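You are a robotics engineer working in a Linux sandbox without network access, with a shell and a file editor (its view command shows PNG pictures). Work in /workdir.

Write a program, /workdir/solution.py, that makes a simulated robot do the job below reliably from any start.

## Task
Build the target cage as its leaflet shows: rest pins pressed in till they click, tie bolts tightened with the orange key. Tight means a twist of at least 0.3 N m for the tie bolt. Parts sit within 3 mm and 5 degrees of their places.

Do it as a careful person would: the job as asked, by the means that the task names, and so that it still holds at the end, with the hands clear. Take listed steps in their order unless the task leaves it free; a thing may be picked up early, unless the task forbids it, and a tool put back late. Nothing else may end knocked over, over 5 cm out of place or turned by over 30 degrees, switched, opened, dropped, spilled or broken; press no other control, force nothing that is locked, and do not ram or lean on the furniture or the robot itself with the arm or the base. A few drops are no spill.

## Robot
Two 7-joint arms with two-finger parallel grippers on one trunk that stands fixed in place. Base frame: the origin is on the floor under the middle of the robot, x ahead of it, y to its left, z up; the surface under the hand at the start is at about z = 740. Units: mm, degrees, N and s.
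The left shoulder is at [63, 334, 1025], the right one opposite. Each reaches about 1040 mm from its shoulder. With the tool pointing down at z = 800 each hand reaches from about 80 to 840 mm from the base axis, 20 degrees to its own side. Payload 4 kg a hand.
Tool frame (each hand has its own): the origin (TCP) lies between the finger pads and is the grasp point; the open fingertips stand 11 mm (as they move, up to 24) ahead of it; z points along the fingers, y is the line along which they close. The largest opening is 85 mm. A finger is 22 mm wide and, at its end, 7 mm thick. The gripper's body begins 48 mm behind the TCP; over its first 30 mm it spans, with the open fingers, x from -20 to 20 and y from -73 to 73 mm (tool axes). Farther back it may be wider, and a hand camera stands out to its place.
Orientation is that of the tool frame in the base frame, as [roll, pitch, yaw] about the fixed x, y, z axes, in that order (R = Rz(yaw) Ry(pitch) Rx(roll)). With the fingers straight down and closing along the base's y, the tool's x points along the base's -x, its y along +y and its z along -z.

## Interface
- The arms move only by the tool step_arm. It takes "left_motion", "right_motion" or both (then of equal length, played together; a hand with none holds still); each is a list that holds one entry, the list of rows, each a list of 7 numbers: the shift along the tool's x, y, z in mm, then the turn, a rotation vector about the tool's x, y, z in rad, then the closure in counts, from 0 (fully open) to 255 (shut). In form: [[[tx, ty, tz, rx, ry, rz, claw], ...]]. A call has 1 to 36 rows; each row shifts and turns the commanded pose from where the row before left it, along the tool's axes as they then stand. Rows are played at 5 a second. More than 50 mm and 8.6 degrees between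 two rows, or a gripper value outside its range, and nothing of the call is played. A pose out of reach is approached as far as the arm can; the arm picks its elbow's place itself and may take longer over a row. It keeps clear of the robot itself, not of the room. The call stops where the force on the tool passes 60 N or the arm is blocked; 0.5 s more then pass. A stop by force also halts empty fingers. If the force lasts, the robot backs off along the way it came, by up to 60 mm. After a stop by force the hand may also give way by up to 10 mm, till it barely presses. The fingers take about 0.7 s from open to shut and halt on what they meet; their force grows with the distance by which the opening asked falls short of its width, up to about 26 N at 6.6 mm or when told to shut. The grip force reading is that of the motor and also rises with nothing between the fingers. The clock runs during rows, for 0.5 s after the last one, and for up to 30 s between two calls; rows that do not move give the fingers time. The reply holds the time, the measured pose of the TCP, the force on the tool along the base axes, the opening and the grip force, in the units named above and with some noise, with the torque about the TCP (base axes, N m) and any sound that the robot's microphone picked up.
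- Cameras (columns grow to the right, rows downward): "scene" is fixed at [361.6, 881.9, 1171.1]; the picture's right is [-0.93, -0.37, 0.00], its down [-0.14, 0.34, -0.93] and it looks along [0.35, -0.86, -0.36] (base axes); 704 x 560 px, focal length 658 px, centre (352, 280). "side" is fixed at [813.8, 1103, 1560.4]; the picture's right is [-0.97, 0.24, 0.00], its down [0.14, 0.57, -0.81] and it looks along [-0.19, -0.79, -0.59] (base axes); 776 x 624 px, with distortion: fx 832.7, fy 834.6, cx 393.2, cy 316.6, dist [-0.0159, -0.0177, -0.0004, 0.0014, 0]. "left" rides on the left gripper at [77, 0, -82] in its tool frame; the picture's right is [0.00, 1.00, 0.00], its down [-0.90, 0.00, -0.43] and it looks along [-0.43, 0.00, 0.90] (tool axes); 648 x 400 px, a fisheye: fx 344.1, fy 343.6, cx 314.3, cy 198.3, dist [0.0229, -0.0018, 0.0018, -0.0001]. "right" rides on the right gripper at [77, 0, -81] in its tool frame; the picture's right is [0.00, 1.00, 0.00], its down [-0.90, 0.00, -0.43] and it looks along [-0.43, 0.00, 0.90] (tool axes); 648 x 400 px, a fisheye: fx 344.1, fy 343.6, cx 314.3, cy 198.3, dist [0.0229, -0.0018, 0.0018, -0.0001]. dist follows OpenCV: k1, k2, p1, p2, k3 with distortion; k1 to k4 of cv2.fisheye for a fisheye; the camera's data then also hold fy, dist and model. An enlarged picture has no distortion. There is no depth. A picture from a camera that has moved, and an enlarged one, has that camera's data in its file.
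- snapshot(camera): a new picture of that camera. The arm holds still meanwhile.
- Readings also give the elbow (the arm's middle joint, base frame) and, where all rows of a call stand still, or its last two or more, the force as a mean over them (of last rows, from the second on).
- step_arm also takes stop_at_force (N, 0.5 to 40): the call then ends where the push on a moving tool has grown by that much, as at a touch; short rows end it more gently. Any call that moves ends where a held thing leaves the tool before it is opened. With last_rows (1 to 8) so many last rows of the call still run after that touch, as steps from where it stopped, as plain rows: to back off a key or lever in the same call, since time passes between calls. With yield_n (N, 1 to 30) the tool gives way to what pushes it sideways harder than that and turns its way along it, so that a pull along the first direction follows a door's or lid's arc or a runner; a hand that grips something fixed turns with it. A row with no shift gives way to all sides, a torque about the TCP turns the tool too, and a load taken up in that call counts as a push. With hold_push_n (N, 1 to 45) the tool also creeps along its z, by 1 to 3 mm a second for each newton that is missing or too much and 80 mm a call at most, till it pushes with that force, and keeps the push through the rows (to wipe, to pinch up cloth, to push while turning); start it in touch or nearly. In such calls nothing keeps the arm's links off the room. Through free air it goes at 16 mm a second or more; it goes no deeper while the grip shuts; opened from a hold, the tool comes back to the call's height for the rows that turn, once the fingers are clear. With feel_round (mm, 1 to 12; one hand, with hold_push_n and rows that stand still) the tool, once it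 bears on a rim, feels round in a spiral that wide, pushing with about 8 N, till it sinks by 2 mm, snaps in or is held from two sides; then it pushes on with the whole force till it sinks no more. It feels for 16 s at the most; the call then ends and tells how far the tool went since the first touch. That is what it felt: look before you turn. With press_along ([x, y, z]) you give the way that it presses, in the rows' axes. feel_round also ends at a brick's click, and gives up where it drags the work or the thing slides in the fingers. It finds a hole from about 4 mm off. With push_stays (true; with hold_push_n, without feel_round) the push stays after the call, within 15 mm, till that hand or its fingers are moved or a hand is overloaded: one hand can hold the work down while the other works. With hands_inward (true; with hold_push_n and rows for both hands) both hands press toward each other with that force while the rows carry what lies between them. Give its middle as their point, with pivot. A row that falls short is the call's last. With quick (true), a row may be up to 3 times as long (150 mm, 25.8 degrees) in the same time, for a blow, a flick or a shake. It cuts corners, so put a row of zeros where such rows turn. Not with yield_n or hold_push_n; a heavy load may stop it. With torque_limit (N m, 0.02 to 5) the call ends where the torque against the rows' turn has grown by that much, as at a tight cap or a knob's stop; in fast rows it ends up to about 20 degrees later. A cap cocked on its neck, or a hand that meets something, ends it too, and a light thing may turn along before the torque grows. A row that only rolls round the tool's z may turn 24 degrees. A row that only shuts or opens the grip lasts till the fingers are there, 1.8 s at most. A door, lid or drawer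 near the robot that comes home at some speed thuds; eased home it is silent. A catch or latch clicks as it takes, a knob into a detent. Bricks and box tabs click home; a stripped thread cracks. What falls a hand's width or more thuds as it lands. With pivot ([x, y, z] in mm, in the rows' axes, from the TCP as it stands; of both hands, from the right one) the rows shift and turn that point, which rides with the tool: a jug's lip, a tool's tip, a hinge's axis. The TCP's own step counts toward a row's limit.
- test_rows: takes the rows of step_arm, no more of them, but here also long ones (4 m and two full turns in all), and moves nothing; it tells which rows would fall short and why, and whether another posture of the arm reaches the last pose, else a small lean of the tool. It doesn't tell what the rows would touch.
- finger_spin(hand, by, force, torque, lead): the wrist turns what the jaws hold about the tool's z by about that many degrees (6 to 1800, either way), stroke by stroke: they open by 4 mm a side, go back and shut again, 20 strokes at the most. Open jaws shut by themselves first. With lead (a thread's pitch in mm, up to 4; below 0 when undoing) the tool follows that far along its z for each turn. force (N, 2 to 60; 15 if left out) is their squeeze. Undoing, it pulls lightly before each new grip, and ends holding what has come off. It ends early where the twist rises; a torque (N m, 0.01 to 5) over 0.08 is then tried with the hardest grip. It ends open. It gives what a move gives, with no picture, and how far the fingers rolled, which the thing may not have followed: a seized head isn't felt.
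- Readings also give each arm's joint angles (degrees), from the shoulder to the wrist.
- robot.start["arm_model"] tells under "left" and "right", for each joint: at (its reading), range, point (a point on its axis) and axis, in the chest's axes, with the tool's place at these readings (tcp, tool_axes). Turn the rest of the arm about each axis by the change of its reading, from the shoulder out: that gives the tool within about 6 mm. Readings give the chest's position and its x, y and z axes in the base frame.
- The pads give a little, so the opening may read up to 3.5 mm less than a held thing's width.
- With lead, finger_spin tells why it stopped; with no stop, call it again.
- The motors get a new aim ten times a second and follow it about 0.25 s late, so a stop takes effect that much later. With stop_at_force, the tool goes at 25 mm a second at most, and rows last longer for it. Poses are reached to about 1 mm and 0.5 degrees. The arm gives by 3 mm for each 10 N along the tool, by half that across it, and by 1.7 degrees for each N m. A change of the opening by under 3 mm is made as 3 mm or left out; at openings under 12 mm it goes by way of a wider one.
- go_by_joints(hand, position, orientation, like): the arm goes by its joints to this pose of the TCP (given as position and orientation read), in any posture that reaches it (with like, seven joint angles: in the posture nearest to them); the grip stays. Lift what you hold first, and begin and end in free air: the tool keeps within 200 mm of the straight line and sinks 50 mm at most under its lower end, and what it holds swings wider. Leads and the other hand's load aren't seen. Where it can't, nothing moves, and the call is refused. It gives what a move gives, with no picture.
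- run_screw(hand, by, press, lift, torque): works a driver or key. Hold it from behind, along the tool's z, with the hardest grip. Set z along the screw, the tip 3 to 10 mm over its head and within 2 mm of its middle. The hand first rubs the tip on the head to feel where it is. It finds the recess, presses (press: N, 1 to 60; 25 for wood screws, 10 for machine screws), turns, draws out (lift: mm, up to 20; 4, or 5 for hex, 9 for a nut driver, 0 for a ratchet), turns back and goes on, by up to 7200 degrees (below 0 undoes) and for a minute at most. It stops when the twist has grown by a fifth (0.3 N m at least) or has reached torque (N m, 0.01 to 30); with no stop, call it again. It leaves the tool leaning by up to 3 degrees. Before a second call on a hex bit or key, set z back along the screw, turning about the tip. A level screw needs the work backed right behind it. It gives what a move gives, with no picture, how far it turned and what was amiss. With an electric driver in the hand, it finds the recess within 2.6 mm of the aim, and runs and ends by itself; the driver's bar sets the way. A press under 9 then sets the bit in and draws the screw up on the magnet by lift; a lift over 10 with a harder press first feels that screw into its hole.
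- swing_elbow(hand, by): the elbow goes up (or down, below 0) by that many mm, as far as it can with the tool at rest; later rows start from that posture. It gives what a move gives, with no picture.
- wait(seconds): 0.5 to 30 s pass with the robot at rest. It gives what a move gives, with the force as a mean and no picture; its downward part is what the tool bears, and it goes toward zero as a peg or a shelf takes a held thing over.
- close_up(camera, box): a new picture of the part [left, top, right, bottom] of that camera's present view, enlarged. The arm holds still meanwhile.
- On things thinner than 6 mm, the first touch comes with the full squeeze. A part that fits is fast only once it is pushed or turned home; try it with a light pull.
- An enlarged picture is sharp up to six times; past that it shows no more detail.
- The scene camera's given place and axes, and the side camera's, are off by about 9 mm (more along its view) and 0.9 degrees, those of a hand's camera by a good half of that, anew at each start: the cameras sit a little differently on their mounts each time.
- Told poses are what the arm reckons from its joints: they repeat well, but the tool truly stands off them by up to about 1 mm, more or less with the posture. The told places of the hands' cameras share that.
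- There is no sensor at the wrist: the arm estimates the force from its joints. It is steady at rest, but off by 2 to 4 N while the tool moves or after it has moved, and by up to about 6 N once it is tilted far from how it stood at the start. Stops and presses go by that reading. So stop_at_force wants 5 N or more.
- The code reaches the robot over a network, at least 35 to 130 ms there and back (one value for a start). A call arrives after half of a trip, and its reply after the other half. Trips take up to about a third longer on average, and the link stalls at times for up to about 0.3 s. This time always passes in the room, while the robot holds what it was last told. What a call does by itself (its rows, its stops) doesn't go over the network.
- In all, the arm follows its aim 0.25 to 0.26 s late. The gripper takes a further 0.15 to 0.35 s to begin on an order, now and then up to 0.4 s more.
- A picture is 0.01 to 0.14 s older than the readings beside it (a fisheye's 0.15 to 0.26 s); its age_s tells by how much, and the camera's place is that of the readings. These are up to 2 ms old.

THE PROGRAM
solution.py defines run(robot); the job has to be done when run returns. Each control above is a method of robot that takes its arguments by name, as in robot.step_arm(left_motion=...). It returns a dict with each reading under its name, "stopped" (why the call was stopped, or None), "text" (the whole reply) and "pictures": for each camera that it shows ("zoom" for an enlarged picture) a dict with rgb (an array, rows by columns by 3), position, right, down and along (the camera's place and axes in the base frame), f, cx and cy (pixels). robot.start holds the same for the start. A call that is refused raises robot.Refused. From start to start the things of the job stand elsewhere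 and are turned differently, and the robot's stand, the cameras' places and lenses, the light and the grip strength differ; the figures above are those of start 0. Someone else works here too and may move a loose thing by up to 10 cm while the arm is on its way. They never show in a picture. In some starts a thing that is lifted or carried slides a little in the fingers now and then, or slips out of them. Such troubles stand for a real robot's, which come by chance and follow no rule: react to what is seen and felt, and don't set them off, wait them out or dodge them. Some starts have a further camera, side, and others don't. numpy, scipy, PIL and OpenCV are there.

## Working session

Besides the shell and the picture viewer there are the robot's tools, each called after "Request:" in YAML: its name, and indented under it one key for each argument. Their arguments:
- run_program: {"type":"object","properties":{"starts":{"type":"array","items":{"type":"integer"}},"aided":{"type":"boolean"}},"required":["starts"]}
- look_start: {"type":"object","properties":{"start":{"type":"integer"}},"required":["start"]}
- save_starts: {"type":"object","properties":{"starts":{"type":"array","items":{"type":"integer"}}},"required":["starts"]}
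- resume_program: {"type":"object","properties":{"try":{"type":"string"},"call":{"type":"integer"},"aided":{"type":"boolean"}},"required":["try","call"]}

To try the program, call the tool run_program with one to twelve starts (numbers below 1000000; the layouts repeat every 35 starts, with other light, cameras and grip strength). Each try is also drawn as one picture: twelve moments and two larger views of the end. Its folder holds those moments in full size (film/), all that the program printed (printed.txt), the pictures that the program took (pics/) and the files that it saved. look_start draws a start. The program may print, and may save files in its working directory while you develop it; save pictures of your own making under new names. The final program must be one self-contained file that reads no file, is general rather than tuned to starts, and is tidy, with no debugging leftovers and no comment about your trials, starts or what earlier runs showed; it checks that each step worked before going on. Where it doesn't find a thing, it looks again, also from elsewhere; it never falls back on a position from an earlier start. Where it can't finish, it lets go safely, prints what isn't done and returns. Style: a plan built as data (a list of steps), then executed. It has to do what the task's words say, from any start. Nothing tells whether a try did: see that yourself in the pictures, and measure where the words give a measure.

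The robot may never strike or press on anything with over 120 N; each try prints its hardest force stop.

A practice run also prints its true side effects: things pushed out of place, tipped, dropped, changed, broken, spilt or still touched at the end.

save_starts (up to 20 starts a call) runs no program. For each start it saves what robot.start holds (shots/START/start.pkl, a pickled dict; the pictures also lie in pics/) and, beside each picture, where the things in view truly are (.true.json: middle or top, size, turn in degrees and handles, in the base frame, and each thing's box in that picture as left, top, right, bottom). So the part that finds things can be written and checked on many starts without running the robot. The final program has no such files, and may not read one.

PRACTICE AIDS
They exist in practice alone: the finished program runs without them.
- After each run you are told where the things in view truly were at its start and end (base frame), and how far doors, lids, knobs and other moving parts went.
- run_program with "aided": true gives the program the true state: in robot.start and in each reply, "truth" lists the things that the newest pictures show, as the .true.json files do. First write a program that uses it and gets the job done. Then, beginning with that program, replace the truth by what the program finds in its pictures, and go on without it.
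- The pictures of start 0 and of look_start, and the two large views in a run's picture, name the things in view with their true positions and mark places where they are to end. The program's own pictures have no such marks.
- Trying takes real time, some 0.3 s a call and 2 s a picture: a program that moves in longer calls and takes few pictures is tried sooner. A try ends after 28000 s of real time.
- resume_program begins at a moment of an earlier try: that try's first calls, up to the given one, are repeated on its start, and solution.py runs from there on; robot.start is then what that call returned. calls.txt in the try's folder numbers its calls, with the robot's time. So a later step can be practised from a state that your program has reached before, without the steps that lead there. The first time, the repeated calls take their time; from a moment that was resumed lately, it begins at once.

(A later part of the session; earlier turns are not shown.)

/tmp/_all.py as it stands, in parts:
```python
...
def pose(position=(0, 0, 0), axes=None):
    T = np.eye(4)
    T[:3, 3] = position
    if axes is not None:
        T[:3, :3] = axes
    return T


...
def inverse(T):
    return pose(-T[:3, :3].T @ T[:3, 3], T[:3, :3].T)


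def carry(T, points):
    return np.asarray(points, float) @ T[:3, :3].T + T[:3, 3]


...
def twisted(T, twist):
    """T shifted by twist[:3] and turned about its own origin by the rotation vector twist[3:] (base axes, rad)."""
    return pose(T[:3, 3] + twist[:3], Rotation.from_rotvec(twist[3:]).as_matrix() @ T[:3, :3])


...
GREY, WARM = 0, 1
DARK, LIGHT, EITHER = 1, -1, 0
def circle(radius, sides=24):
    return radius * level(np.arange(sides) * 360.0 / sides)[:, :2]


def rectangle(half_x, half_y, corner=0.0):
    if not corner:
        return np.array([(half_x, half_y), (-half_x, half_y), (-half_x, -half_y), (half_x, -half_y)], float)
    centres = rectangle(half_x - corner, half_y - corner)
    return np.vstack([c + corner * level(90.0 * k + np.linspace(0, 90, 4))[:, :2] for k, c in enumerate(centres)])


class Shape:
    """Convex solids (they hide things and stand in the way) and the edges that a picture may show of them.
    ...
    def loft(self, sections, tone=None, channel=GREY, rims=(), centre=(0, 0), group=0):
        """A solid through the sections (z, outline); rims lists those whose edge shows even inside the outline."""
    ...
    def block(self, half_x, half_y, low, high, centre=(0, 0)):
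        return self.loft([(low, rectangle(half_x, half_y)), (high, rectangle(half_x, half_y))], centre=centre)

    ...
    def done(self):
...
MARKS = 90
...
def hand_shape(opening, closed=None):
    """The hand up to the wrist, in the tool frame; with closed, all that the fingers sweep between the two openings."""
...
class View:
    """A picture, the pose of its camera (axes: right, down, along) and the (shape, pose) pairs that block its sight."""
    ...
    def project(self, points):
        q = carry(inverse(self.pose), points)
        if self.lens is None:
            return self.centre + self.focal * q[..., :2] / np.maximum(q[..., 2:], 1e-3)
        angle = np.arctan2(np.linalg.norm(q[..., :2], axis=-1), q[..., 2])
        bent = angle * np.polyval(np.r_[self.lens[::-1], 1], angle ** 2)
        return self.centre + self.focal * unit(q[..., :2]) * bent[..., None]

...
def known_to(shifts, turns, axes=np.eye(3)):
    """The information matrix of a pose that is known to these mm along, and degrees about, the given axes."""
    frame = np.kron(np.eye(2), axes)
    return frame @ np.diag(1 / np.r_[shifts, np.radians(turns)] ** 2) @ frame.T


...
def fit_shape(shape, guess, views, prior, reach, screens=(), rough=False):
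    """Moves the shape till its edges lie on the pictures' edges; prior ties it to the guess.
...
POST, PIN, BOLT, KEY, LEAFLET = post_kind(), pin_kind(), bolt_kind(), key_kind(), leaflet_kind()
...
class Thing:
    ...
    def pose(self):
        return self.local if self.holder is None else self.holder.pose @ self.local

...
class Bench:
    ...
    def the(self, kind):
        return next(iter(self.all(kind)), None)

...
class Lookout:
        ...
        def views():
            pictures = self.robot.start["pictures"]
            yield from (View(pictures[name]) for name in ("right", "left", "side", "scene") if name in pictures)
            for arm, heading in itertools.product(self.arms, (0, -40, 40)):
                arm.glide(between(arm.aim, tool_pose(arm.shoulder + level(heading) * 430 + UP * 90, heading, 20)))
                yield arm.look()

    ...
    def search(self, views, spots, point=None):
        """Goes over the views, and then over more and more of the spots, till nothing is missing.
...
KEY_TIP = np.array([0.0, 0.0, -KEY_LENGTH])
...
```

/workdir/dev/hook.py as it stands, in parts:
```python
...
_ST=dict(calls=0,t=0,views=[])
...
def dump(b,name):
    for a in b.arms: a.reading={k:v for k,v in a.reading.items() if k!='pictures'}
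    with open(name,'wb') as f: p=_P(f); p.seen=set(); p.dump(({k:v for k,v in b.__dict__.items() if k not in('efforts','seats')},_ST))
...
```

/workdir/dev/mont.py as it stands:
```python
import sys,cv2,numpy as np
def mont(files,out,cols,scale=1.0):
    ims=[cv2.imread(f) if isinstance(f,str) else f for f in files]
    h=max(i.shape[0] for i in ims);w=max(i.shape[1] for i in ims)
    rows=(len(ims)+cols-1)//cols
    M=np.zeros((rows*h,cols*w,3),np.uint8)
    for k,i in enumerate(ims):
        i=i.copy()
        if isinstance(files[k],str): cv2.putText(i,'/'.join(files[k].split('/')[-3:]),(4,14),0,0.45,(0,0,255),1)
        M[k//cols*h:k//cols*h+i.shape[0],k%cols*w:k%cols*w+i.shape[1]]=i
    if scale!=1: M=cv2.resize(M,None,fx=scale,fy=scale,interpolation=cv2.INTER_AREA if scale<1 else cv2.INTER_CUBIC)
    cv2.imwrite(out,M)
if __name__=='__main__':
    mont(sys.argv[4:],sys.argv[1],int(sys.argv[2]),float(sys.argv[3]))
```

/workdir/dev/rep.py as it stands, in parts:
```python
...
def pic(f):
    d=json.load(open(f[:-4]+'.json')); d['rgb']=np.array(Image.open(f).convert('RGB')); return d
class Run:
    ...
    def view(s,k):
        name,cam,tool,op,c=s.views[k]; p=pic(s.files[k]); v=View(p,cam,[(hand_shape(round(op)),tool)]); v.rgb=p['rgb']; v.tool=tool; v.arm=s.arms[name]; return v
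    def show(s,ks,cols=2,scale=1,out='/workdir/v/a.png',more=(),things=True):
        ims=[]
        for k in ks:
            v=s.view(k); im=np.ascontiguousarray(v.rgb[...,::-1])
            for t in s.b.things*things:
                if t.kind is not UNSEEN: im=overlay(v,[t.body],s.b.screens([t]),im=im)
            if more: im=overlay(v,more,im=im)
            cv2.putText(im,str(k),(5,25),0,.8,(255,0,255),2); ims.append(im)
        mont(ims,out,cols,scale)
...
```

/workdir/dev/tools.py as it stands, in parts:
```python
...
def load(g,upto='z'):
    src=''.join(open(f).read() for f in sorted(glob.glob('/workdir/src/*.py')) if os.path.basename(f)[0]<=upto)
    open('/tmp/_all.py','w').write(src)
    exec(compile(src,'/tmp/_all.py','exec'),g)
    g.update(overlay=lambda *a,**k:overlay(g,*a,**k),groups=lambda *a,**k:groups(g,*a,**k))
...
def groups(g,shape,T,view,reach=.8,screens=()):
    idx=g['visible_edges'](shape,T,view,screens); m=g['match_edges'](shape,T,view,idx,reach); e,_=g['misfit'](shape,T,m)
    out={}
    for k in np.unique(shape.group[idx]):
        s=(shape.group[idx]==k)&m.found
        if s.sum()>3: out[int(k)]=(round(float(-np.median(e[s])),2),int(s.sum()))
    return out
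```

```bash
cd /workdir; sed -n 1,100p src/b_shapes.py; sed -n '/^def bolt_shape/,/^def key_shape/p' src/b_shapes.py | head -24; sed -n '1,/^def seat_camera/p' src/c_vision.py; cat dev/tools.py
```

```text
# ---------------------------------------------------------------- shapes of the things

GREY, WARM = 0, 1
DARK, LIGHT, EITHER = 1, -1, 0


def circle(radius, sides=24):
    return radius * level(np.arange(sides) * 360.0 / sides)[:, :2]


def rectangle(half_x, half_y, corner=0.0):
    if not corner:
        return np.array([(half_x, half_y), (-half_x, half_y), (-half_x, -half_y), (half_x, -half_y)], float)
    centres = rectangle(half_x - corner, half_y - corner)
    return np.vstack([c + corner * level(90.0 * k + np.linspace(0, 90, 4))[:, :2] for k, c in enumerate(centres)])


class Shape:
    """Convex solids (they hide things and stand in the way) and the edges that a picture may show of them.

    An edge has a channel (GREY or WARM) and a tone: whether the thing is DARK or LIGHT in it beside what surrounds it.
    It is known by points at the given spacing, and the true edge may lie off them by the given play.
    It is of no use where the line of sight runs along it to within end_on degrees.
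    """

    def __init__(self, spacing=1.5, play=0.35, end_on=14.0):
        self.spacing, self.play, self.end_on = spacing, play, end_on
        self.solids, self.rings, self.rows = [], [], []

    def edge(self, a, b, face_1, face_2, outward, channel, tone, outline_only, group):
        count = max(1, round(np.linalg.norm(b - a) / self.spacing))
        for s in (np.arange(count) + 0.5) / count:
            self.rows.append(np.r_[a + s * (b - a), unit(b - a), face_1, face_2, outward, channel, tone, outline_only, group])

    def loft(self, sections, tone=None, channel=GREY, rims=(), centre=(0, 0), group=0):
        """A solid through the sections (z, outline); rims lists those whose edge shows even inside the outline."""
        rings = [np.c_[outline + centre, np.full(len(outline), z)] for z, outline in sections]
        self.solids.append(np.unique(np.round(ConvexHull(np.vstack(rings)).equations, 5), axis=0))
        self.rings.append(np.array(rings))
        if tone is None:
            return self
        sides = len(rings[0])
        faces = [np.tile(-UP, (sides, 1))]
        faces += [unit(np.cross(np.roll(a, -1, 0) - a, b - a)) for a, b in zip(rings, rings[1:])]
        faces += [np.tile(UP, (sides, 1))]
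        for i, ring in enumerate(rings):
            for k in range(sides):
                a, b = faces[i][k], faces[i + 1][k]
                self.edge(ring[k], ring[(k + 1) % sides], a, b, unit(a + b), channel, tone, i not in rims, group + 1 + i)
                if i + 1 < len(rings):
                    a, b = faces[i + 1][k - 1], faces[i + 1][k]
                    self.edge(ring[k], rings[i + 1][k], a, b, unit(a + b), channel, tone, True, group)
        return self

    def lathe(self, profile, tone=None, channel=GREY, rims=(), group=0):
        return self.loft([(z, circle(r)) for z, r in profile], tone, channel, rims, group=group)

    def block(self, half_x, half_y, low, high, centre=(0, 0)):
        return self.loft([(low, rectangle(half_x, half_y)), (high, rectangle(half_x, half_y))], centre=centre)

    def mark(self, centre, normal, outline, tone, channel=GREY, group=0):
        """A flat figure on a face: a hole, a dot, a stripe."""
        ring = carry(aligned(pose(centre), normal) if normal[2] > -0.99 else pose(centre) @ turn("x", 180),
                     np.c_[outline, np.zeros(len(outline))])
        for a, b in zip(ring, np.roll(ring, -1, 0)):
            self.edge(a, b, normal, normal, unit(np.cross(b - a, normal)), channel, tone, False, group)
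        return self

    def done(self):
        rows = np.array(self.rows).reshape(-1, 19)
        self.point, self.tangent, self.face_1, self.face_2, self.outward = (rows[:, k:k + 3] for k in range(0, 15, 3))
        self.channel, self.tone, self.outline_only, self.group = rows[:, 15:].T.astype(int)
        self.corners = [rings.reshape(-1, 3) for rings in self.rings]
        self.hull = np.vstack(self.corners)
        self.middles = np.array([corners.mean(0) for corners in self.corners])
        self.radii = np.array([np.linalg.norm(c - middle, axis=1).max() for c, middle in zip(self.corners, self.middles)])
        return self

    def add(self, other, T):
        """Takes in a finished shape at this pose."""
        for planes, rings in zip(other.solids, other.rings):
            self.solids.append(planes @ inverse(T))
            self.rings.append(carry(T, rings))
        vectors = [v @ T[:3, :3].T for v in (other.tangent, other.face_1, other.face_2, other.outward)]
        self.rows.extend(np.column_stack([carry(T, other.point), *vectors, other.channel, other.tone, other.outline_only,
                                          other.group]))
        return self

    @functools.lru_cache(None)
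    def skin(self, spacing):
        """Points all over the solids' surfaces, their corners among them."""
        points = []
        for rings in self.rings:
            rings = np.array([np.broadcast_to(rings[0].mean(0), rings[0].shape), *rings,
                              np.broadcast_to(rings[-1].mean(0), rings[0].shape)])
            for a, b in zip(rings, rings[1:]):
                for ring in np.linspace(a, b, 2 + int(np.linalg.norm(b - a, axis=1).max() / spacing)):
                    for p, q in zip(ring, np.roll(ring, -1, 0)):
                        points.append(np.linspace(p, q, 1 + int(np.linalg.norm(q - p) / spacing), endpoint=False))
        points = np.vstack(points)
def bolt_shape(shank=DARK):
    """Origin on top of the head."""
    shape = Shape().lathe(SHANK, shank)
    shape.lathe([(-BOLT_WASHER, 10.45), (-BOLT_HEAD, 10.45)], DARK, group=MARKS)
    shape.lathe([(-BOLT_HEAD, 6.5), (-0.5, 6.5), (0, 6.0)], EITHER, group=20)
    return shape.mark((0, 0, 0), UP, circle(3.65), DARK, group=30).done()


def shank_shape():
    """Of a bolt that is seen from behind its head; the rim of the tip counts as its mark."""
    shape = Shape(0.6, end_on=2.0).lathe(SHANK[1:], DARK, group=MARKS - 1)
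    return shape.lathe([(-BOLT_WASHER, 11.0), (0, 11.0)]).done()


def key_shape():
# ---------------------------------------------------------------- pictures, and fitting shapes to them

def told_pose(picture):
    u, _, v = np.linalg.svd(np.array([picture["right"], picture["down"], picture["along"]]).T)
    return pose(picture["position"], u @ v)


class View:
    """A picture, the pose of its camera (axes: right, down, along) and the (shape, pose) pairs that block its sight."""

    def __init__(self, picture, camera=None, screens=()):
        self.pose = told_pose(picture) if camera is None else camera
        self.screens = list(screens)
        self.focal = np.array([picture["f"], picture.get("fy", picture["f"])])
        self.centre = np.array([picture["cx"], picture["cy"]])
        self.lens = picture["dist"] if picture.get("model") == "fisheye" else None
        self.size = np.array(picture["rgb"].shape[1::-1])
        red, green, blue = cv2.split(cv2.GaussianBlur(picture["rgb"].astype(np.float32), (0, 0), 0.7))
        self.channels = [(red + green + blue) / 3, 200 * (red - blue) / (red + blue + 40)]

    def cues(self):
        """From 0 to 1 in each pixel: how much darker, and how much warmer in colour, it is than its surroundings."""
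        window = np.ones((int(0.2 * self.focal[0]),) * 2, np.uint8)
        grey, warm = self.channels
        ground = cv2.blur(cv2.morphologyEx(grey, cv2.MORPH_CLOSE, window), (9, 9))
        return [np.clip((0.75 - grey / (ground + 1)) / 0.25, 0, 1), np.clip((warm - np.median(warm) - 20) / 40, 0, 1)]

    def silhouettes(self):
        return [150 - 50 * self.cues[GREY], 50 * self.cues[WARM]]

    def open_pixels(self, screens=()):
        """1 where none of the screens is in the picture."""
        mask = np.ones(self.size[::-1], np.float32)
        for shape, T in self.screens + list(screens):
            for corners in shape.corners:
                points = carry(T, corners)
                if (carry(inverse(self.pose), points)[:, 2] > 5).all():
                    outline = cv2.convexHull(self.project(points).round().astype(np.int32))
                    cv2.fillConvexPoly(mask, outline, 0.0)
        return cv2.erode(mask, np.ones((5, 5), np.uint8))

    @property
    def eye(self):
        return self.pose[:3, 3]

    def project(self, points):
        q = carry(inverse(self.pose), points)
        if self.lens is None:
            return self.centre + self.focal * q[..., :2] / np.maximum(q[..., 2:], 1e-3)
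        angle = np.arctan2(np.linalg.norm(q[..., :2], axis=-1), q[..., 2])
        bent = angle * np.polyval(np.r_[self.lens[::-1], 1], angle ** 2)
        return self.centre + self.focal * unit(q[..., :2]) * bent[..., None]

    def rays(self, pixels):
        flat = (np.asarray(pixels, float) - self.centre) / self.focal
        if self.lens is None:
            return unit(np.concatenate([flat, np.ones_like(flat[..., :1])], -1)) @ self.pose[:3, :3].T
        angle = bent = np.linalg.norm(flat, axis=-1, keepdims=True)
        for _ in range(5):
            angle = bent / np.polyval(np.r_[self.lens[::-1], 1], angle ** 2)
        return np.concatenate([unit(flat) * np.sin(angle), np.cos(angle)], -1) @ self.pose[:3, :3].T

    def on_level(self, pixels, z):
        rays = self.rays(pixels)
        return self.eye + rays * (z - self.eye[2]) / np.minimum(rays[..., 2:], -1e-3)

    def inside(self, pixels, margin=0.0):
        return np.all((pixels >= margin) & (pixels <= self.size - 1 - margin), -1)


def sample(image, pixels):
    pixels = np.asarray(pixels, np.float32)
    flat = pixels.reshape(-1, 2)
    padded = np.pad(flat, ((0, -len(flat) % 1024), (0, 0))).reshape(-1, 1024, 2)
    values = cv2.remap(image, padded, None, cv2.INTER_LINEAR, borderMode=cv2.BORDER_REPLICATE)
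    return values.reshape(-1, *image.shape[2:])[:len(flat)].reshape(pixels.shape[:-1] + image.shape[2:])


def passes_near(shape, T, eye, points, margin):
    """For each solid and each point: whether the line of sight comes within margin of the ball around the solid."""
    lengths, middles = np.linalg.norm(points - eye, axis=1), carry(T, shape.middles) - eye
    ahead = middles @ ((points - eye) / lengths[:, None]).T
    nearest = np.clip(ahead, 0, lengths)
    return np.sum(middles ** 2, 1)[:, None] - 2 * ahead * nearest + nearest ** 2 < (shape.radii[:, None] + margin) ** 2


def hidden(shape, T, eye, points, margin):
    """Which points the shape, grown by margin, hides from the eye; a solid that houses the eye hides nothing."""
    result = np.zeros(len(points), bool)
    start, steps = carry(inverse(T), eye), (points - eye) @ T[:3, :3]
    lengths = np.linalg.norm(steps, axis=1)
    for planes, near in zip(shape.solids, passes_near(shape, T, eye, points, 3)):
        near = np.flatnonzero(near & ~result)
        depth = margin - planes[:, 3] - planes[:, :3] @ start
        if len(near) and depth.min() < 0:
            rate = steps[near] @ planes[:, :3].T
            cut = depth / np.where(np.abs(rate) < 1e-9, 1e-9, rate)
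            enter = np.where(rate < -1e-9, cut, 0).max(1)
            leave = np.where(rate < -1e-9, 1, cut).min(1)
            result[near] = enter < np.minimum(leave, 1 - max(margin, 0) * 3 / lengths[near])
    return result


def visible_edges(shape, T, view, screens):
    """Indices of the shape's edge points that the view should show."""
    sight = unit(carry(inverse(T), view.eye) - shape.point)
    facing_1, facing_2 = np.sum(sight * shape.face_1, 1), np.sum(sight * shape.face_2, 1)
    grazing = np.clip(1.5 * distance(view.pose, T) / view.focal[0], 0.12, 0.25)
    shown = np.where(shape.outline_only, facing_1 * facing_2 < 0, np.maximum(facing_1, facing_2) > grazing)
    index = np.flatnonzero(shown & (np.abs(np.sum(sight * shape.tangent, 1)) < np.cos(np.radians(shape.end_on))))
    points = carry(T, shape.point[index])
    keep = view.inside(view.project(points), 4)
    index, points = index[keep], points[keep]
    covered = hidden(shape, T, view.eye, points + 1.5 * unit(view.eye - points), -0.12)
    for other, place in screens:
        covered |= hidden(other, place, view.eye, points, 0.5)
    return index[~covered]


INDEPENDENT_POINTS = 40


@dataclass
class Matches:
    """Edge points found in a picture: each has to lie in a plane through the camera."""
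    index: np.ndarray
    normal: np.ndarray
    found: np.ndarray
    eye: np.ndarray
    pixel: float


def match_edges(shape, T, view, index, reach, rough=False):
    points = carry(T, shape.point[index])
    pixels = view.project(points)
    along = unit(view.project(points + 0.1 * shape.tangent[index] @ T[:3, :3].T) - pixels)
    across = along[:, ::-1] * [1, -1]
    outward = view.project(points + 0.1 * shape.outward[index] @ T[:3, :3].T) - pixels
    across *= np.where(np.sum(across * outward, 1) < 0, -1, 1)[:, None]
    pixel = float(np.median(np.linalg.norm(points - view.eye, axis=1)) / view.focal[0])
    width = int(np.ceil(reach / pixel)) + 1
    offsets = np.arange(-width - 2, width + 3)
    grid = pixels[:, None, None] + offsets[:, None, None] * across[:, None, None] + \
        np.array([-1.0, 0, 1])[:, None] * along[:, None, None]
    warm = shape.channel[index][:, None] == WARM
    images = view.silhouettes if rough else view.channels
    profile = np.where(warm, *(sample(images[c], grid).mean(2) for c in (WARM, GREY)))
    slope = (profile[:, 2:] - profile[:, :-2]) / 2
    tone = shape.tone[index][:, None]
    slope = np.where(tone == EITHER, np.abs(slope), slope * tone)
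    peak = slope[:, 1:-1]
    contrast = peak / np.where(warm, 150, profile[:, 2:-2] + 50)
    valid = (peak >= slope[:, :-2]) & (peak > slope[:, 2:]) & (contrast > 0.022)
    merit = valid * np.sqrt(np.clip(contrast, 0, 0.25)) * np.exp(-0.7 * (offsets[2:-2] / width) ** 2)
    best, rows = merit.argmax(1), np.arange(len(index))
    before, at, after = (slope[rows, best + k] for k in range(3))
    offset = offsets[2:-2][best] + 0.5 * (before - after) / np.minimum(before - 2 * at + after, -1e-6)
    spot = pixels + across * np.clip(offset, -width - 1, width + 1)[:, None]
    normal = unit(np.cross(view.rays(spot), view.rays(spot + along)))
    normal *= np.sign(np.sum(normal * (view.rays(spot + across) - view.rays(spot)), 1))[:, None]
    return Matches(index, normal, merit[rows, best] > 0, view.eye, pixel)


def misfit(shape, T, matches):
    """The edge points' distances from their planes, and how these change with a twist of T."""
    points = carry(T, shape.point[matches.index])
    rates = np.c_[matches.normal, np.cross(points - T[:3, 3], matches.normal)]
    return np.sum(matches.normal * (points - matches.eye), 1), rates


@dataclass
class Fit:
    pose: np.ndarray
    support: float = 0.0
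    mark_support: float = 0.0
    count: int = 0      # edge points that were found
    shown: int = 0      # those that should be
    information: np.ndarray = field(default_factory=lambda: np.zeros((6, 6)))

    @property
    def merit(self):
        """From 0 to 1: how well the pictures bear the pose out."""
        return (2 * self.support + self.mark_support) / 3 * min(1.0, self.count / 40)

    def weight(self):
        """By which to rank fits to the same pictures."""
        return self.merit * self.count


def known_to(shifts, turns, axes=np.eye(3)):
    """The information matrix of a pose that is known to these mm along, and degrees about, the given axes."""
    frame = np.kron(np.eye(2), axes)
    return frame @ np.diag(1 / np.r_[shifts, np.radians(turns)] ** 2) @ frame.T


def spread(side, height, tilt, spin):
    return known_to((side, side, height), (tilt, tilt, spin))


def fit_shape(shape, guess, views, prior, reach, screens=(), rough=False):
    """Moves the shape till its edges lie on the pictures' edges; prior ties it to the guess.

    A rough fit heeds only the outline of what is dark or warm, and so finds its way from farther off.
    """
    T, result = guess, Fit(guess)
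    finest = max(3.0 if rough else shape.play, 1.2 * np.mean([np.linalg.norm(v.eye - T[:3, 3]) / v.focal[0] for v in views]))
    rounds = max(1, int(np.ceil(np.log(max(reach / finest, 1)) / np.log(1.6))))
    outline = carry(T, shape.point[::max(1, len(shape.point) // 80)])
    blocking = [[body for body in [*screens, *view.screens] if passes_near(*body, view.eye, outline, 15).any()] for view in views]
    for width in np.r_[[reach] * (1 + rough), np.geomspace(max(reach, finest), finest, rounds + 1)]:
        indices = [visible_edges(shape, T, view, bodies) for view, bodies in zip(views, blocking)]
        if rough:
            indices = [index[shape.outline_only[index] * shape.tone[index] != 0] for index in indices]
        found = [match_edges(shape, T, view, index, width, rough) for view, index in zip(views, indices) if len(index) > 5]
        if not found:
            return Fit(guess)
        for _ in range(3):
            errors, rates = (np.concatenate(a) for a in zip(*(misfit(shape, T, m) for m in found)))
            weights = np.concatenate([m.found * np.where(shape.tone[m.index] == EITHER, 0.4, 1.0) for m in found])
            weights = weights / (1 + (errors / (0.4 * width)) ** 2) ** 2 / max(width, finest) ** 2
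            weights *= min(1.0, INDEPENDENT_POINTS * len(found) / len(weights))
            information = rates.T @ (rates * weights[:, None])
            pull = rates.T @ (errors * weights) + prior @ twist_between(guess, T)
            T = twisted(T, -np.linalg.solve(information + prior, pull))
        good = np.concatenate([m.found for m in found]) & (np.abs(errors) < finest)
        marks = np.concatenate([shape.group[m.index] >= MARKS for m in found])
        mark_support = good[marks].mean() if marks.sum() > 8 else good.mean()
        result = Fit(T, good.mean(), mark_support, int(good.sum()), len(good), information)
    return result


def fit_apart(shape, guess, views, prior, reach, screens):
    """As fit_shape, but view by view, since no two views agree to a hair; the results are then joined."""
    fits = [fit_shape(shape, guess, [view], prior, reach, screens) for view in views]
    doubt, information, pull = np.linalg.inv(spread(0.8, 0.8, 0.5, 0.5)), np.zeros((6, 6)), np.zeros(6)
    for fit in fits:
        trust = np.linalg.inv(np.eye(6) + fit.information @ doubt) * fit.merit ** 2
        information += trust @ fit.information
        pull += trust @ (fit.information + prior) @ twist_between(guess, fit.pose)
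    supports = np.average([(fit.support, fit.mark_support) for fit in fits], 0, [fit.shown + 1e-6 for fit in fits])
    counts = np.sum([(fit.count, fit.shown) for fit in fits], 0)
    return Fit(twisted(guess, np.linalg.solve(information + prior, pull)), *supports, *counts)


def seat_camera(sightings, mounting):
import glob,pickle,sys,os
import numpy as np, cv2
sys.path.insert(0,'/workdir/dev')
from mont import mont
np.set_printoptions(precision=2,suppress=True,linewidth=170)
def load(g,upto='z'):
    src=''.join(open(f).read() for f in sorted(glob.glob('/workdir/src/*.py')) if os.path.basename(f)[0]<=upto)
    open('/tmp/_all.py','w').write(src)
    exec(compile(src,'/tmp/_all.py','exec'),g)
    g.update(overlay=lambda *a,**k:overlay(g,*a,**k),groups=lambda *a,**k:groups(g,*a,**k))
def pk(f): return pickle.load(open(f,'rb'))
def overlay(g,view,items,screens=(),scale=1,im=None):
    if im is None:
        im=np.ascontiguousarray(view.rgb[...,::-1].astype(np.uint8))
        if scale!=1: im=cv2.resize(im,None,fx=scale,fy=scale,interpolation=cv2.INTER_CUBIC)
    for shape,T in items:
        idx=g['visible_edges'](shape,T,view,[*screens,*view.screens])
        if len(idx)<1: continue
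        m=g['match_edges'](shape,T,view,idx,.6); e,_=g['misfit'](shape,T,m)
        uv=(view.project(g['carry'](T,shape.point[idx]))+.5)*scale-.5
        for p,ok in zip(uv,m.found&(abs(e)<max(.3,1.2*m.pixel))):
            cv2.circle(im,(int(p[0]*16),int(p[1]*16)),18,(0,255,0) if ok else (0,0,255),-1,cv2.LINE_AA,4)
    return im
def groups(g,shape,T,view,reach=.8,screens=()):
    idx=g['visible_edges'](shape,T,view,screens); m=g['match_edges'](shape,T,view,idx,reach); e,_=g['misfit'](shape,T,m)
    out={}
    for k in np.unique(shape.group[idx]):
        s=(shape.group[idx]==k)&m.found
        if s.sum()>3: out[int(k)]=(round(float(-np.median(e[s])),2),int(s.sum()))
    return out
```

```bash
cd /workdir/dev; cat > t50.py <<'E'
from rep import *
from rep import _ST,_KINDS
import pickle
data=[]
for name in sys.argv[1:]:
    r=Run(name)
    ks=[(n,T) for n,k,nm,T in _ST['fits'] if k=='load' and nm=='key']
    for n,T in ks[:18]:
        v=r.view(n); data.append((name,n,T,v.pose,v.tool,r.files[n],r.views[n][3]))
pickle.dump(data,open('/tmp/keys.pkl','wb')); print(len(data))
E
python3 t50.py 024_start{4,8,13,14,19,22,23,26}
cat > t51.py <<'E'
from rep import *
import pickle
data=pickle.load(open('/tmp/keys.pkl','rb'))
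ims=[]
for name,n,T,cam,tool,f,op in data[::2]:
    p=pic(f); v=View(p,cam)
    c=v.project(carry(tool,(0,0,92))).round().astype(int); s=v.focal[0]/750
    im=cv2.getRectSubPix(p['rgb'][...,::-1].copy(),(int(110*s),int(150*s)),(float(c[0]),float(c[1]+15*s)))
    im=cv2.resize(im,(165,225),interpolation=cv2.INTER_CUBIC); cv2.putText(im,name[9:]+':'+str(n),(3,15),0,.5,(255,0,255),1); ims.append(im)
mont(ims,'/workdir/v/a.png',12,1)
E
python3 t51.py
```

```text
142
```

View /workdir/v/a.png

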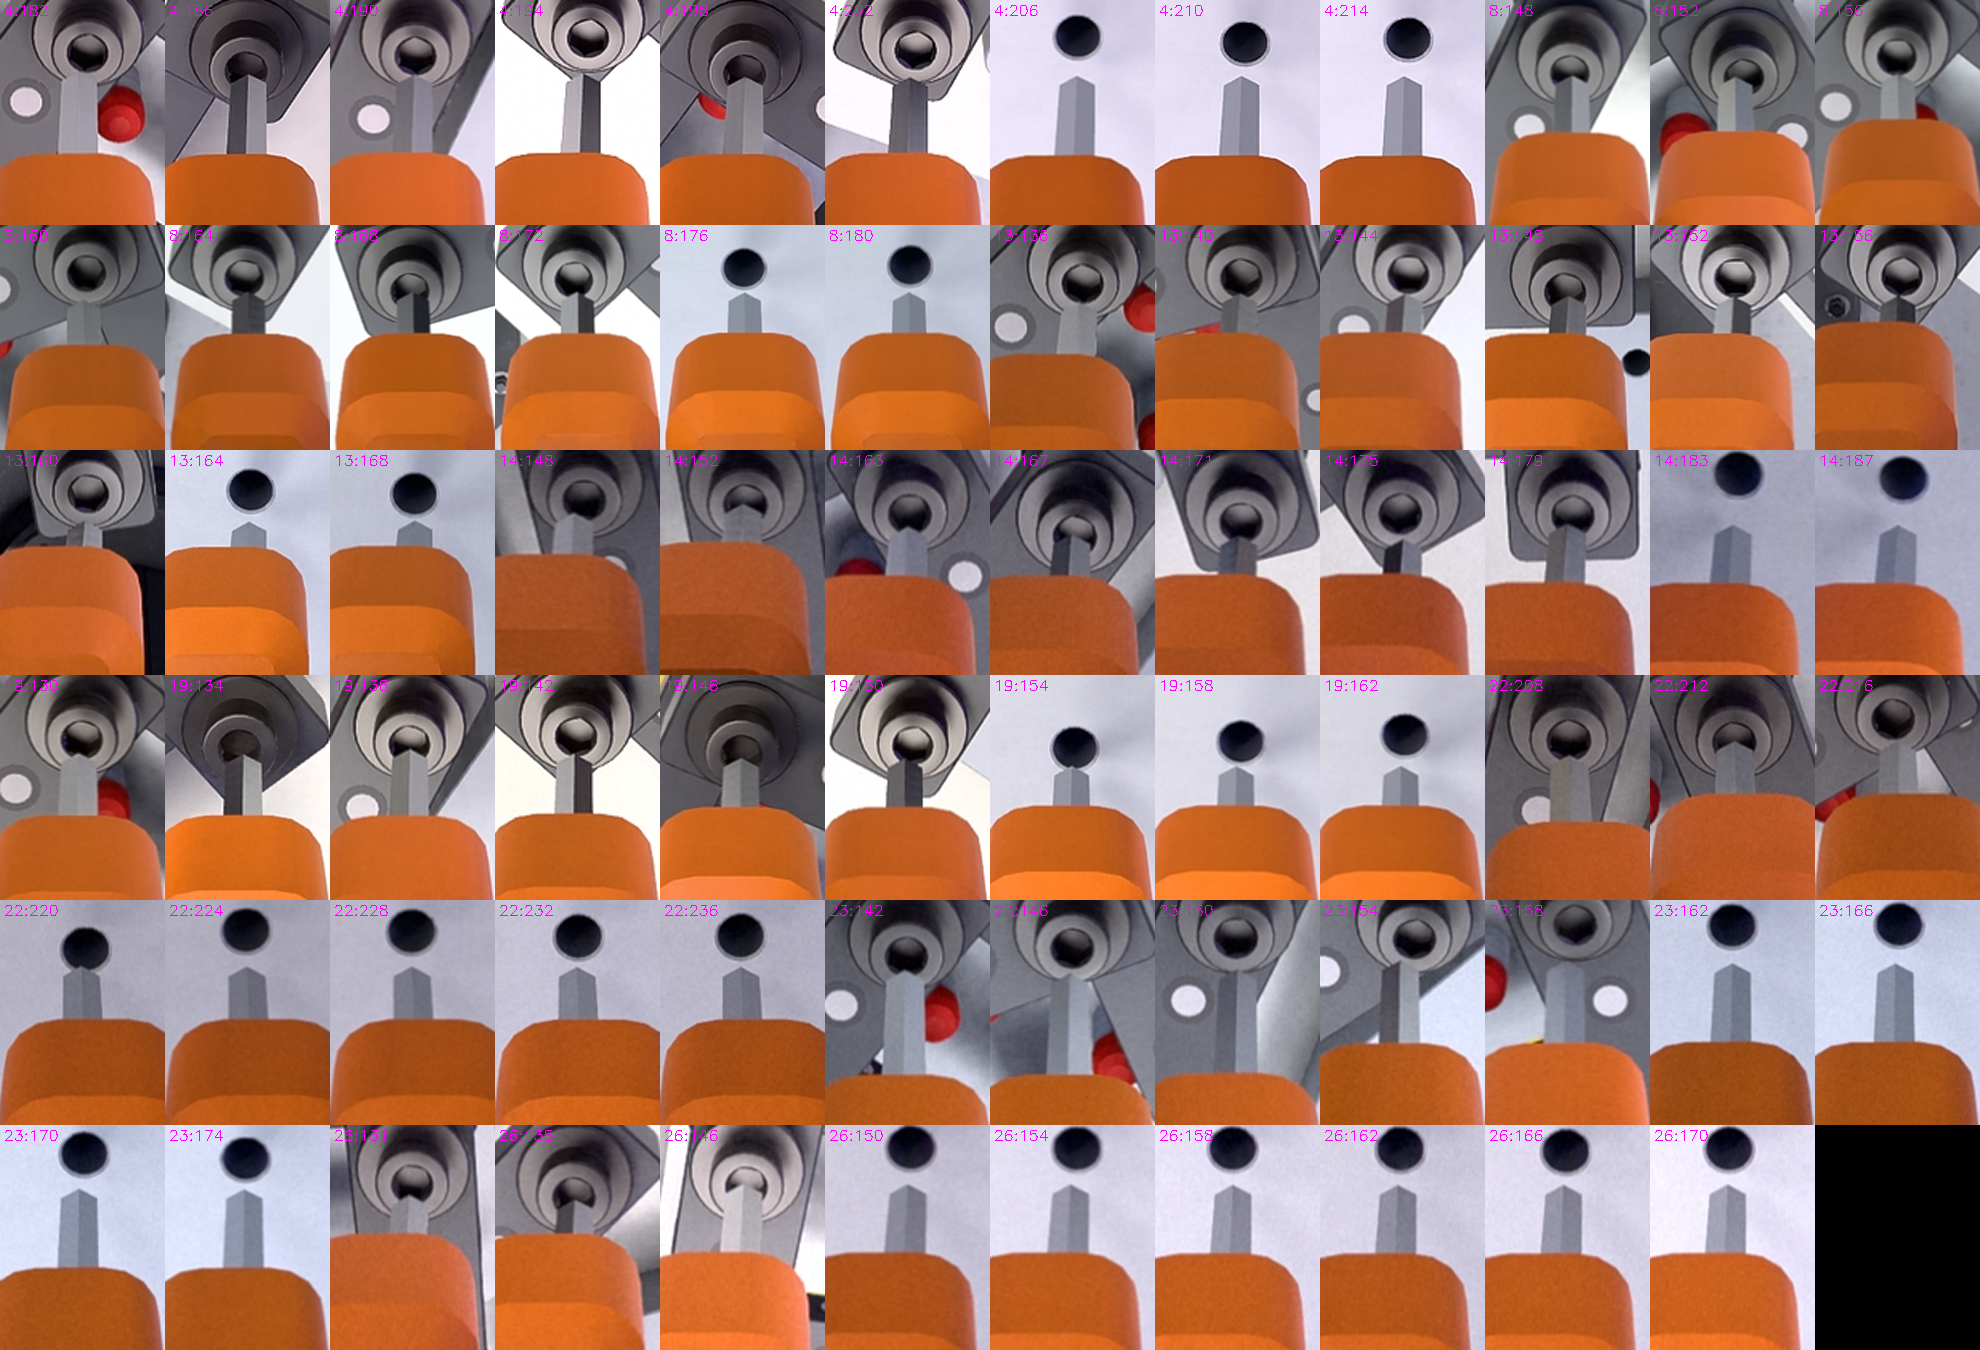

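```bash
cd /workdir/dev; cat > t52.py <<'E'
from rep import *
import pickle,re
data=pickle.load(open('/tmp/keys.pkl','rb'))
def handle(hx=29.8,hy=7.85,hz=10.5,c=3.3):
    wide, narrow = rectangle(hx, hy, 5), rectangle(hx-2.75, hy-2.75, 2.3)
    return Shape().loft([(-hz, narrow), (c-hz, wide), (hz-c, wide), (hz, narrow)], LIGHT, WARM, group=MARKS)
def shaft(s,L=85.5,tone=EITHER): return s.loft([(-L, circle(3.46,6)), (-10.5, circle(3.46,6))], tone)
H=handle().done()
wide, narrow = rectangle(29.8, 7.85, 5), rectangle(27.05, 5.1, 2.3)
S=Shape(0.4).loft([(-85.5, circle(3.46,6)), (-60, circle(3.46,6))], DARK,group=MARKS-1).block(29.8,7.85,-10.5,10.5).done()
K=shaft(handle()).done()
last=None
for name,n,T,cam,tool,f,op in data:
    log=open(f'/workdir/runs/{name}/log.txt').read()
    m=re.search(r'\|v%d\] lower 26.0 (\S+)'%(n+1),log)
    if not m: continue
    if name!=last: c=0
    last=name; c+=1
    if c>3: continue
    p=pic(f); v=View(p,cam,[(hand_shape(round(op)),tool)]); ax=tool[:3,:3]
    tip0=carry(inverse(tool)@T,KEY_TIP); zt=tip0[2]+float(m.group(1))-26
    h=fit_shape(H,T,[v],known_to((3,2,3),(1,0.1,1),ax),2.5)
    tips=[fit_shape(S,twisted(h.pose,np.r_[0,0,0,np.radians(s)*ax[:,1]]),[v],known_to((.05,)*3,(1,1,.1),ax),1.0) for s in np.arange(-5,5.1,.7)]
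    t=max(tips,key=lambda f:f.merit)
    out=[]
    P=t.pose
    for _ in range(4):
        h=fit_shape(H,P,[v],known_to((3,2,3),(.05,.05,1),ax),1.0)
        t=fit_shape(S,h.pose,[v],known_to((.02,)*3,(1,1,.1),ax),1.0); P=t.pose
    print(name,n,'old',tip0.round(1),'touch z %.1f'%zt,'new',carry(inverse(tool)@P,KEY_TIP).round(2),'mid',(inverse(tool)@P)[:3,3].round(1),'h %.2f t %.2f %.2f %d'%(h.merit,t.support,t.mark_support,t.count),groups(H,P,v))
E
python3 t52.py
```

```text
024_start4 206 old [ 3.5  0.9 89.7] touch z 91.4 new [ 0.61  0.98 88.45] mid [1.4 1.  3. ] h 0.71 t 1.00 1.00 112 {90: (-0.03, 22), 92: (0.01, 16), 93: (-0.13, 70)}
024_start4 208 old [ 3.5  0.5 89.8] touch z 91.3 new [ 0.59  0.85 88.5 ] mid [1.4 0.9 3. ] h 0.70 t 1.00 1.00 112 {90: (-0.04, 22), 92: (0.01, 16), 93: (-0.13, 70)}
024_start4 210 old [ 3.6  0.4 89.7] touch z 90.9 new [ 0.6   0.79 88.5 ] mid [1.4 1.  3. ] h 0.70 t 1.00 1.00 112 {90: (-0.05, 22), 92: (0.01, 16), 93: (-0.12, 70)}
024_start8 176 old [ 1.6  0.1 95.8] touch z 97.5 new [-0.81  0.45 96.26] mid [-0.2  0.2 10.8] h 0.86 t 1.00 1.00 66 {90: (0.04, 26), 92: (-0.03, 16), 93: (0.03, 70), 94: (-0.48, 8)}
024_start8 178 old [ 1.6  0.  95.7] touch z 97.4 new [-0.79  0.38 96.25] mid [-0.2  0.2 10.8] h 0.82 t 1.00 1.00 66 {90: (0.04, 26), 92: (-0.02, 16), 93: (0.03, 70), 94: (-0.48, 8)}
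024_start8 180 old [ 1.9 -0.  95.6] touch z 97.1 new [-0.8   0.36 96.23] mid [-0.2  0.2 10.7] h 0.85 t 1.00 1.00 66 {90: (0.04, 26), 92: (-0.03, 16), 93: (0.02, 70), 94: (-0.5, 8)}
024_start13 162 old [ 2.3  0.  95.3] touch z 97.5 new [-1.84  0.28 96.3 ] mid [ 1.1  0.1 10.9] h 0.86 t 1.00 1.00 24 {90: (0.09, 26), 92: (-0.1, 14), 93: (0.0, 74), 94: (-0.44, 7)}
024_start13 164 old [ 2.   0.  95.5] touch z 97.6 new [-1.85  0.28 96.33] mid [ 1.1  0.1 10.9] h 0.86 t 1.00 1.00 25 {90: (0.09, 26), 92: (-0.09, 14), 93: (0.01, 74), 94: (-0.42, 7)}
024_start13 166 old [ 2.   0.1 95.6] touch z 97.6 new [-1.84  0.24 96.29] mid [ 1.2  0.1 10.8] h 0.86 t 1.00 1.00 24 {90: (0.08, 26), 92: (-0.11, 14), 93: (-0.0, 74), 94: (-0.43, 7)}
024_start14 154 old [ 2.9  0.  91.2] touch z 68.1 new [ 8.98  0.15 90.96] mid [2.3 0.5 5.7] h 0.89 t 0.43 0.63 41 {90: (-0.04, 26), 92: (0.01, 14), 93: (-0.14, 72), 94: (0.02, 8)}
024_start14 181 old [ 5.8  0.8 89.7] touch z 92.6 new [ 0.22  0.07 89.5 ] mid [-1.   0.8  4. ] h 0.73 t 1.00 1.00 72 {90: (-0.02, 23), 92: (-0.01, 14), 93: (-0.02, 65)}
024_start14 183 old [ 5.6  0.8 89.7] touch z 92.9 new [ 0.21  0.21 89.45] mid [-1.   0.9  4. ] h 0.80 t 1.00 1.00 72 {90: (-0.01, 23), 92: (0.0, 14), 93: (0.04, 52)}
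024_start19 154 old [-2.3  0.1 93.3] touch z 94.7 new [-4.32 -0.17 93.27] mid [-0.8 -0.6  7.8] h 0.69 t 0.89 0.67 50 {90: (0.03, 26), 92: (-0.02, 16), 93: (0.08, 70), 94: (-0.69, 8)}
024_start19 156 old [-1.6  0.2 93.3] touch z 95.0 new [-4.31 -0.22 93.26] mid [-0.8 -0.6  7.8] h 0.72 t 0.95 0.83 53 {90: (0.03, 26), 92: (-0.02, 16), 93: (0.09, 70), 94: (-0.7, 8)}
024_start19 158 old [-1.1  0.2 93.4] touch z 94.7 new [-4.32 -0.25 93.28] mid [-0.8 -0.6  7.8] h 0.69 t 1.00 1.00 56 {90: (0.03, 26), 92: (-0.02, 16), 93: (0.08, 70), 94: (-0.68, 8)}
024_start22 220 old [ 3.   0.2 94.6] touch z 96.2 new [-0.81 -0.16 94.79] mid [-0.  -0.2  9.3] h 0.79 t 0.88 0.50 65 {90: (0.03, 26), 92: (-0.02, 16), 93: (0.06, 70), 94: (-0.78, 8)}
024_start22 222 old [ 3.1  0.2 94.7] touch z 96.5 new [-0.8  -0.15 94.97] mid [-0.1 -0.2  9.5] h 0.78 t 1.00 1.00 74 {90: (0.04, 26), 92: (-0.06, 16), 93: (0.0, 68), 94: (-0.65, 8)}
024_start22 224 old [ 2.9  0.2 94.7] touch z 96.3 new [-0.8  -0.15 94.96] mid [-0.1 -0.2  9.5] h 0.80 t 1.00 1.00 74 {90: (0.04, 26), 92: (-0.06, 16), 93: (-0.02, 69), 94: (-0.66, 8)}
024_start23 160 old [ 3.9  0.  94.6] touch z 96.7 new [-0.43  0.46 95.59] mid [ 0.5 -0.5 10.1] h 0.89 t 1.00 1.00 107 {90: (0.04, 26), 92: (-0.03, 16), 93: (-0.0, 69), 94: (-0.37, 8)}
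024_start23 162 old [ 3.6  0.4 94.7] touch z 96.5 new [-0.29 -0.07 95.22] mid [ 0.7 -0.4  9.7] h 0.74 t 1.00 1.00 116 {90: (0.03, 26), 92: (-0.02, 16), 93: (0.02, 70), 94: (-0.54, 8)}
024_start23 164 old [ 3.6  0.1 94.7] touch z 96.5 new [-0.31 -0.43 95.21] mid [ 0.7 -0.4  9.7] h 0.72 t 1.00 1.00 116 {90: (0.03, 26), 92: (-0.02, 16), 93: (0.02, 70), 94: (-0.52, 8)}
024_start26 137 old [-0.7 -0.4 91.9] touch z 66.9 new [ 5.19 -0.43 90.07] mid [0.9 0.  4.7] h 0.96 t 0.68 0.70 58 {90: (0.0, 26), 92: (0.0, 16), 93: (-0.1, 70), 94: (-0.02, 8)}
024_start26 148 old [ 6.   0.  89.6] touch z 91.4 new [ 2.36  0.29 90.6 ] mid [-0.3 -0.   5.1] h 0.73 t 1.00 1.00 78 {90: (0.01, 26), 92: (-0.73, 14), 93: (-0.01, 72), 94: (-0.05, 8)}
024_start26 150 old [ 5.8 -0.2 89.7] touch z 91.4 new [ 2.35  0.05 90.57] mid [-0.3 -0.1  5.1] h 0.76 t 1.00 1.00 78 {90: (0.01, 26), 92: (-0.7, 16), 93: (0.01, 70), 94: (-0.06, 8)}
```

```bash
cd /workdir/dev; cat > t53.py <<'E'
from rep import *
import pickle,re
data=pickle.load(open('/tmp/keys.pkl','rb'))
ims=[]
for name,n,T,cam,tool,f,op in data:
    if (name[9:],n) not in (('4',206),('8',176),('14',181),('26',148)): continue
    p=pic(f); v=View(p,cam); 
    c=v.project(carry(T,(0,0,0))); s=v.focal[0]/750
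    im=cv2.getRectSubPix(p['rgb'][...,::-1].copy(),(int(180*s),int(420*s)),(float(c[0]),float(c[1]-35*s)))
    ims.append(cv2.resize(im,(378,882),interpolation=cv2.INTER_CUBIC))
r=Run('024_start8')
n,T=next((n,T) for n,k,nm,T in _ST['fits'] if k=='take' and nm=='key') if 0 else [(n,T) for n,k,nm,T in __import__('rep')._ST['fits'] if k=='take' and nm=='key'][0]
v=r.view(n); c=v.project(T[:3,3]); s=v.focal[0]/750
ims.append(cv2.resize(cv2.getRectSubPix(v.rgb[...,::-1].copy(),(int(180*s),int(420*s)),(float(c[0]),float(c[1]-35*s))),(378,882),interpolation=cv2.INTER_CUBIC))
mont(ims,'/workdir/v/a.png',5,1)
E
python3 t53.py; cp ../v/a.png ../v/b.png; cat t42.py; python3 t42.py 024_start8 669 -105 829 6 45 2>&1 | tail -3; python3 - <<'E'
import sys; sys.path.insert(0,'.')
from rep import *
r=Run('024_start8'); print(r.b.the(KEY).pose[:3,3])
E
```

```text
# crops of the views round a point:  RUN x y z [n]
from rep import *
r=Run(sys.argv[1]); p=np.array([float(a) for a in sys.argv[2:5]]); ims=[]
half=float(sys.argv[6]) if len(sys.argv)>6 else 60
k0=int(sys.argv[7]) if len(sys.argv)>7 else 0
for k in range(k0,len(r.views)):
    if r.files[k] is None: continue
    v=r.view(k)
    if v.lens is None: continue
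    px=v.project(p[None])[0]
    if not v.inside(px[None],15)[0] or hidden(*v.screens[0],v.eye,p[None],0)[0]: continue
    h=int(half*v.focal[0]/np.linalg.norm(p-v.eye))
    im=np.ascontiguousarray(v.rgb[...,::-1]); im=cv2.copyMakeBorder(im,h,h,h,h,0)
    x,y=px.astype(int); c=cv2.resize(im[y:y+2*h,x:x+2*h],(300,300),interpolation=cv2.INTER_CUBIC)
    cv2.putText(c,'%d %.0f'%(k,np.linalg.norm(p-v.eye)),(5,20),0,.6,(255,0,255),2); ims.append((np.linalg.norm(p-v.eye),c))
ims=[c for _,c in sorted(ims,key=lambda a:a[0])[:int(sys.argv[5])]]
mont(ims,'/workdir/v/a.png',min(5,len(ims)),1)
[ 590.99 -198.09  830.2 ]
```

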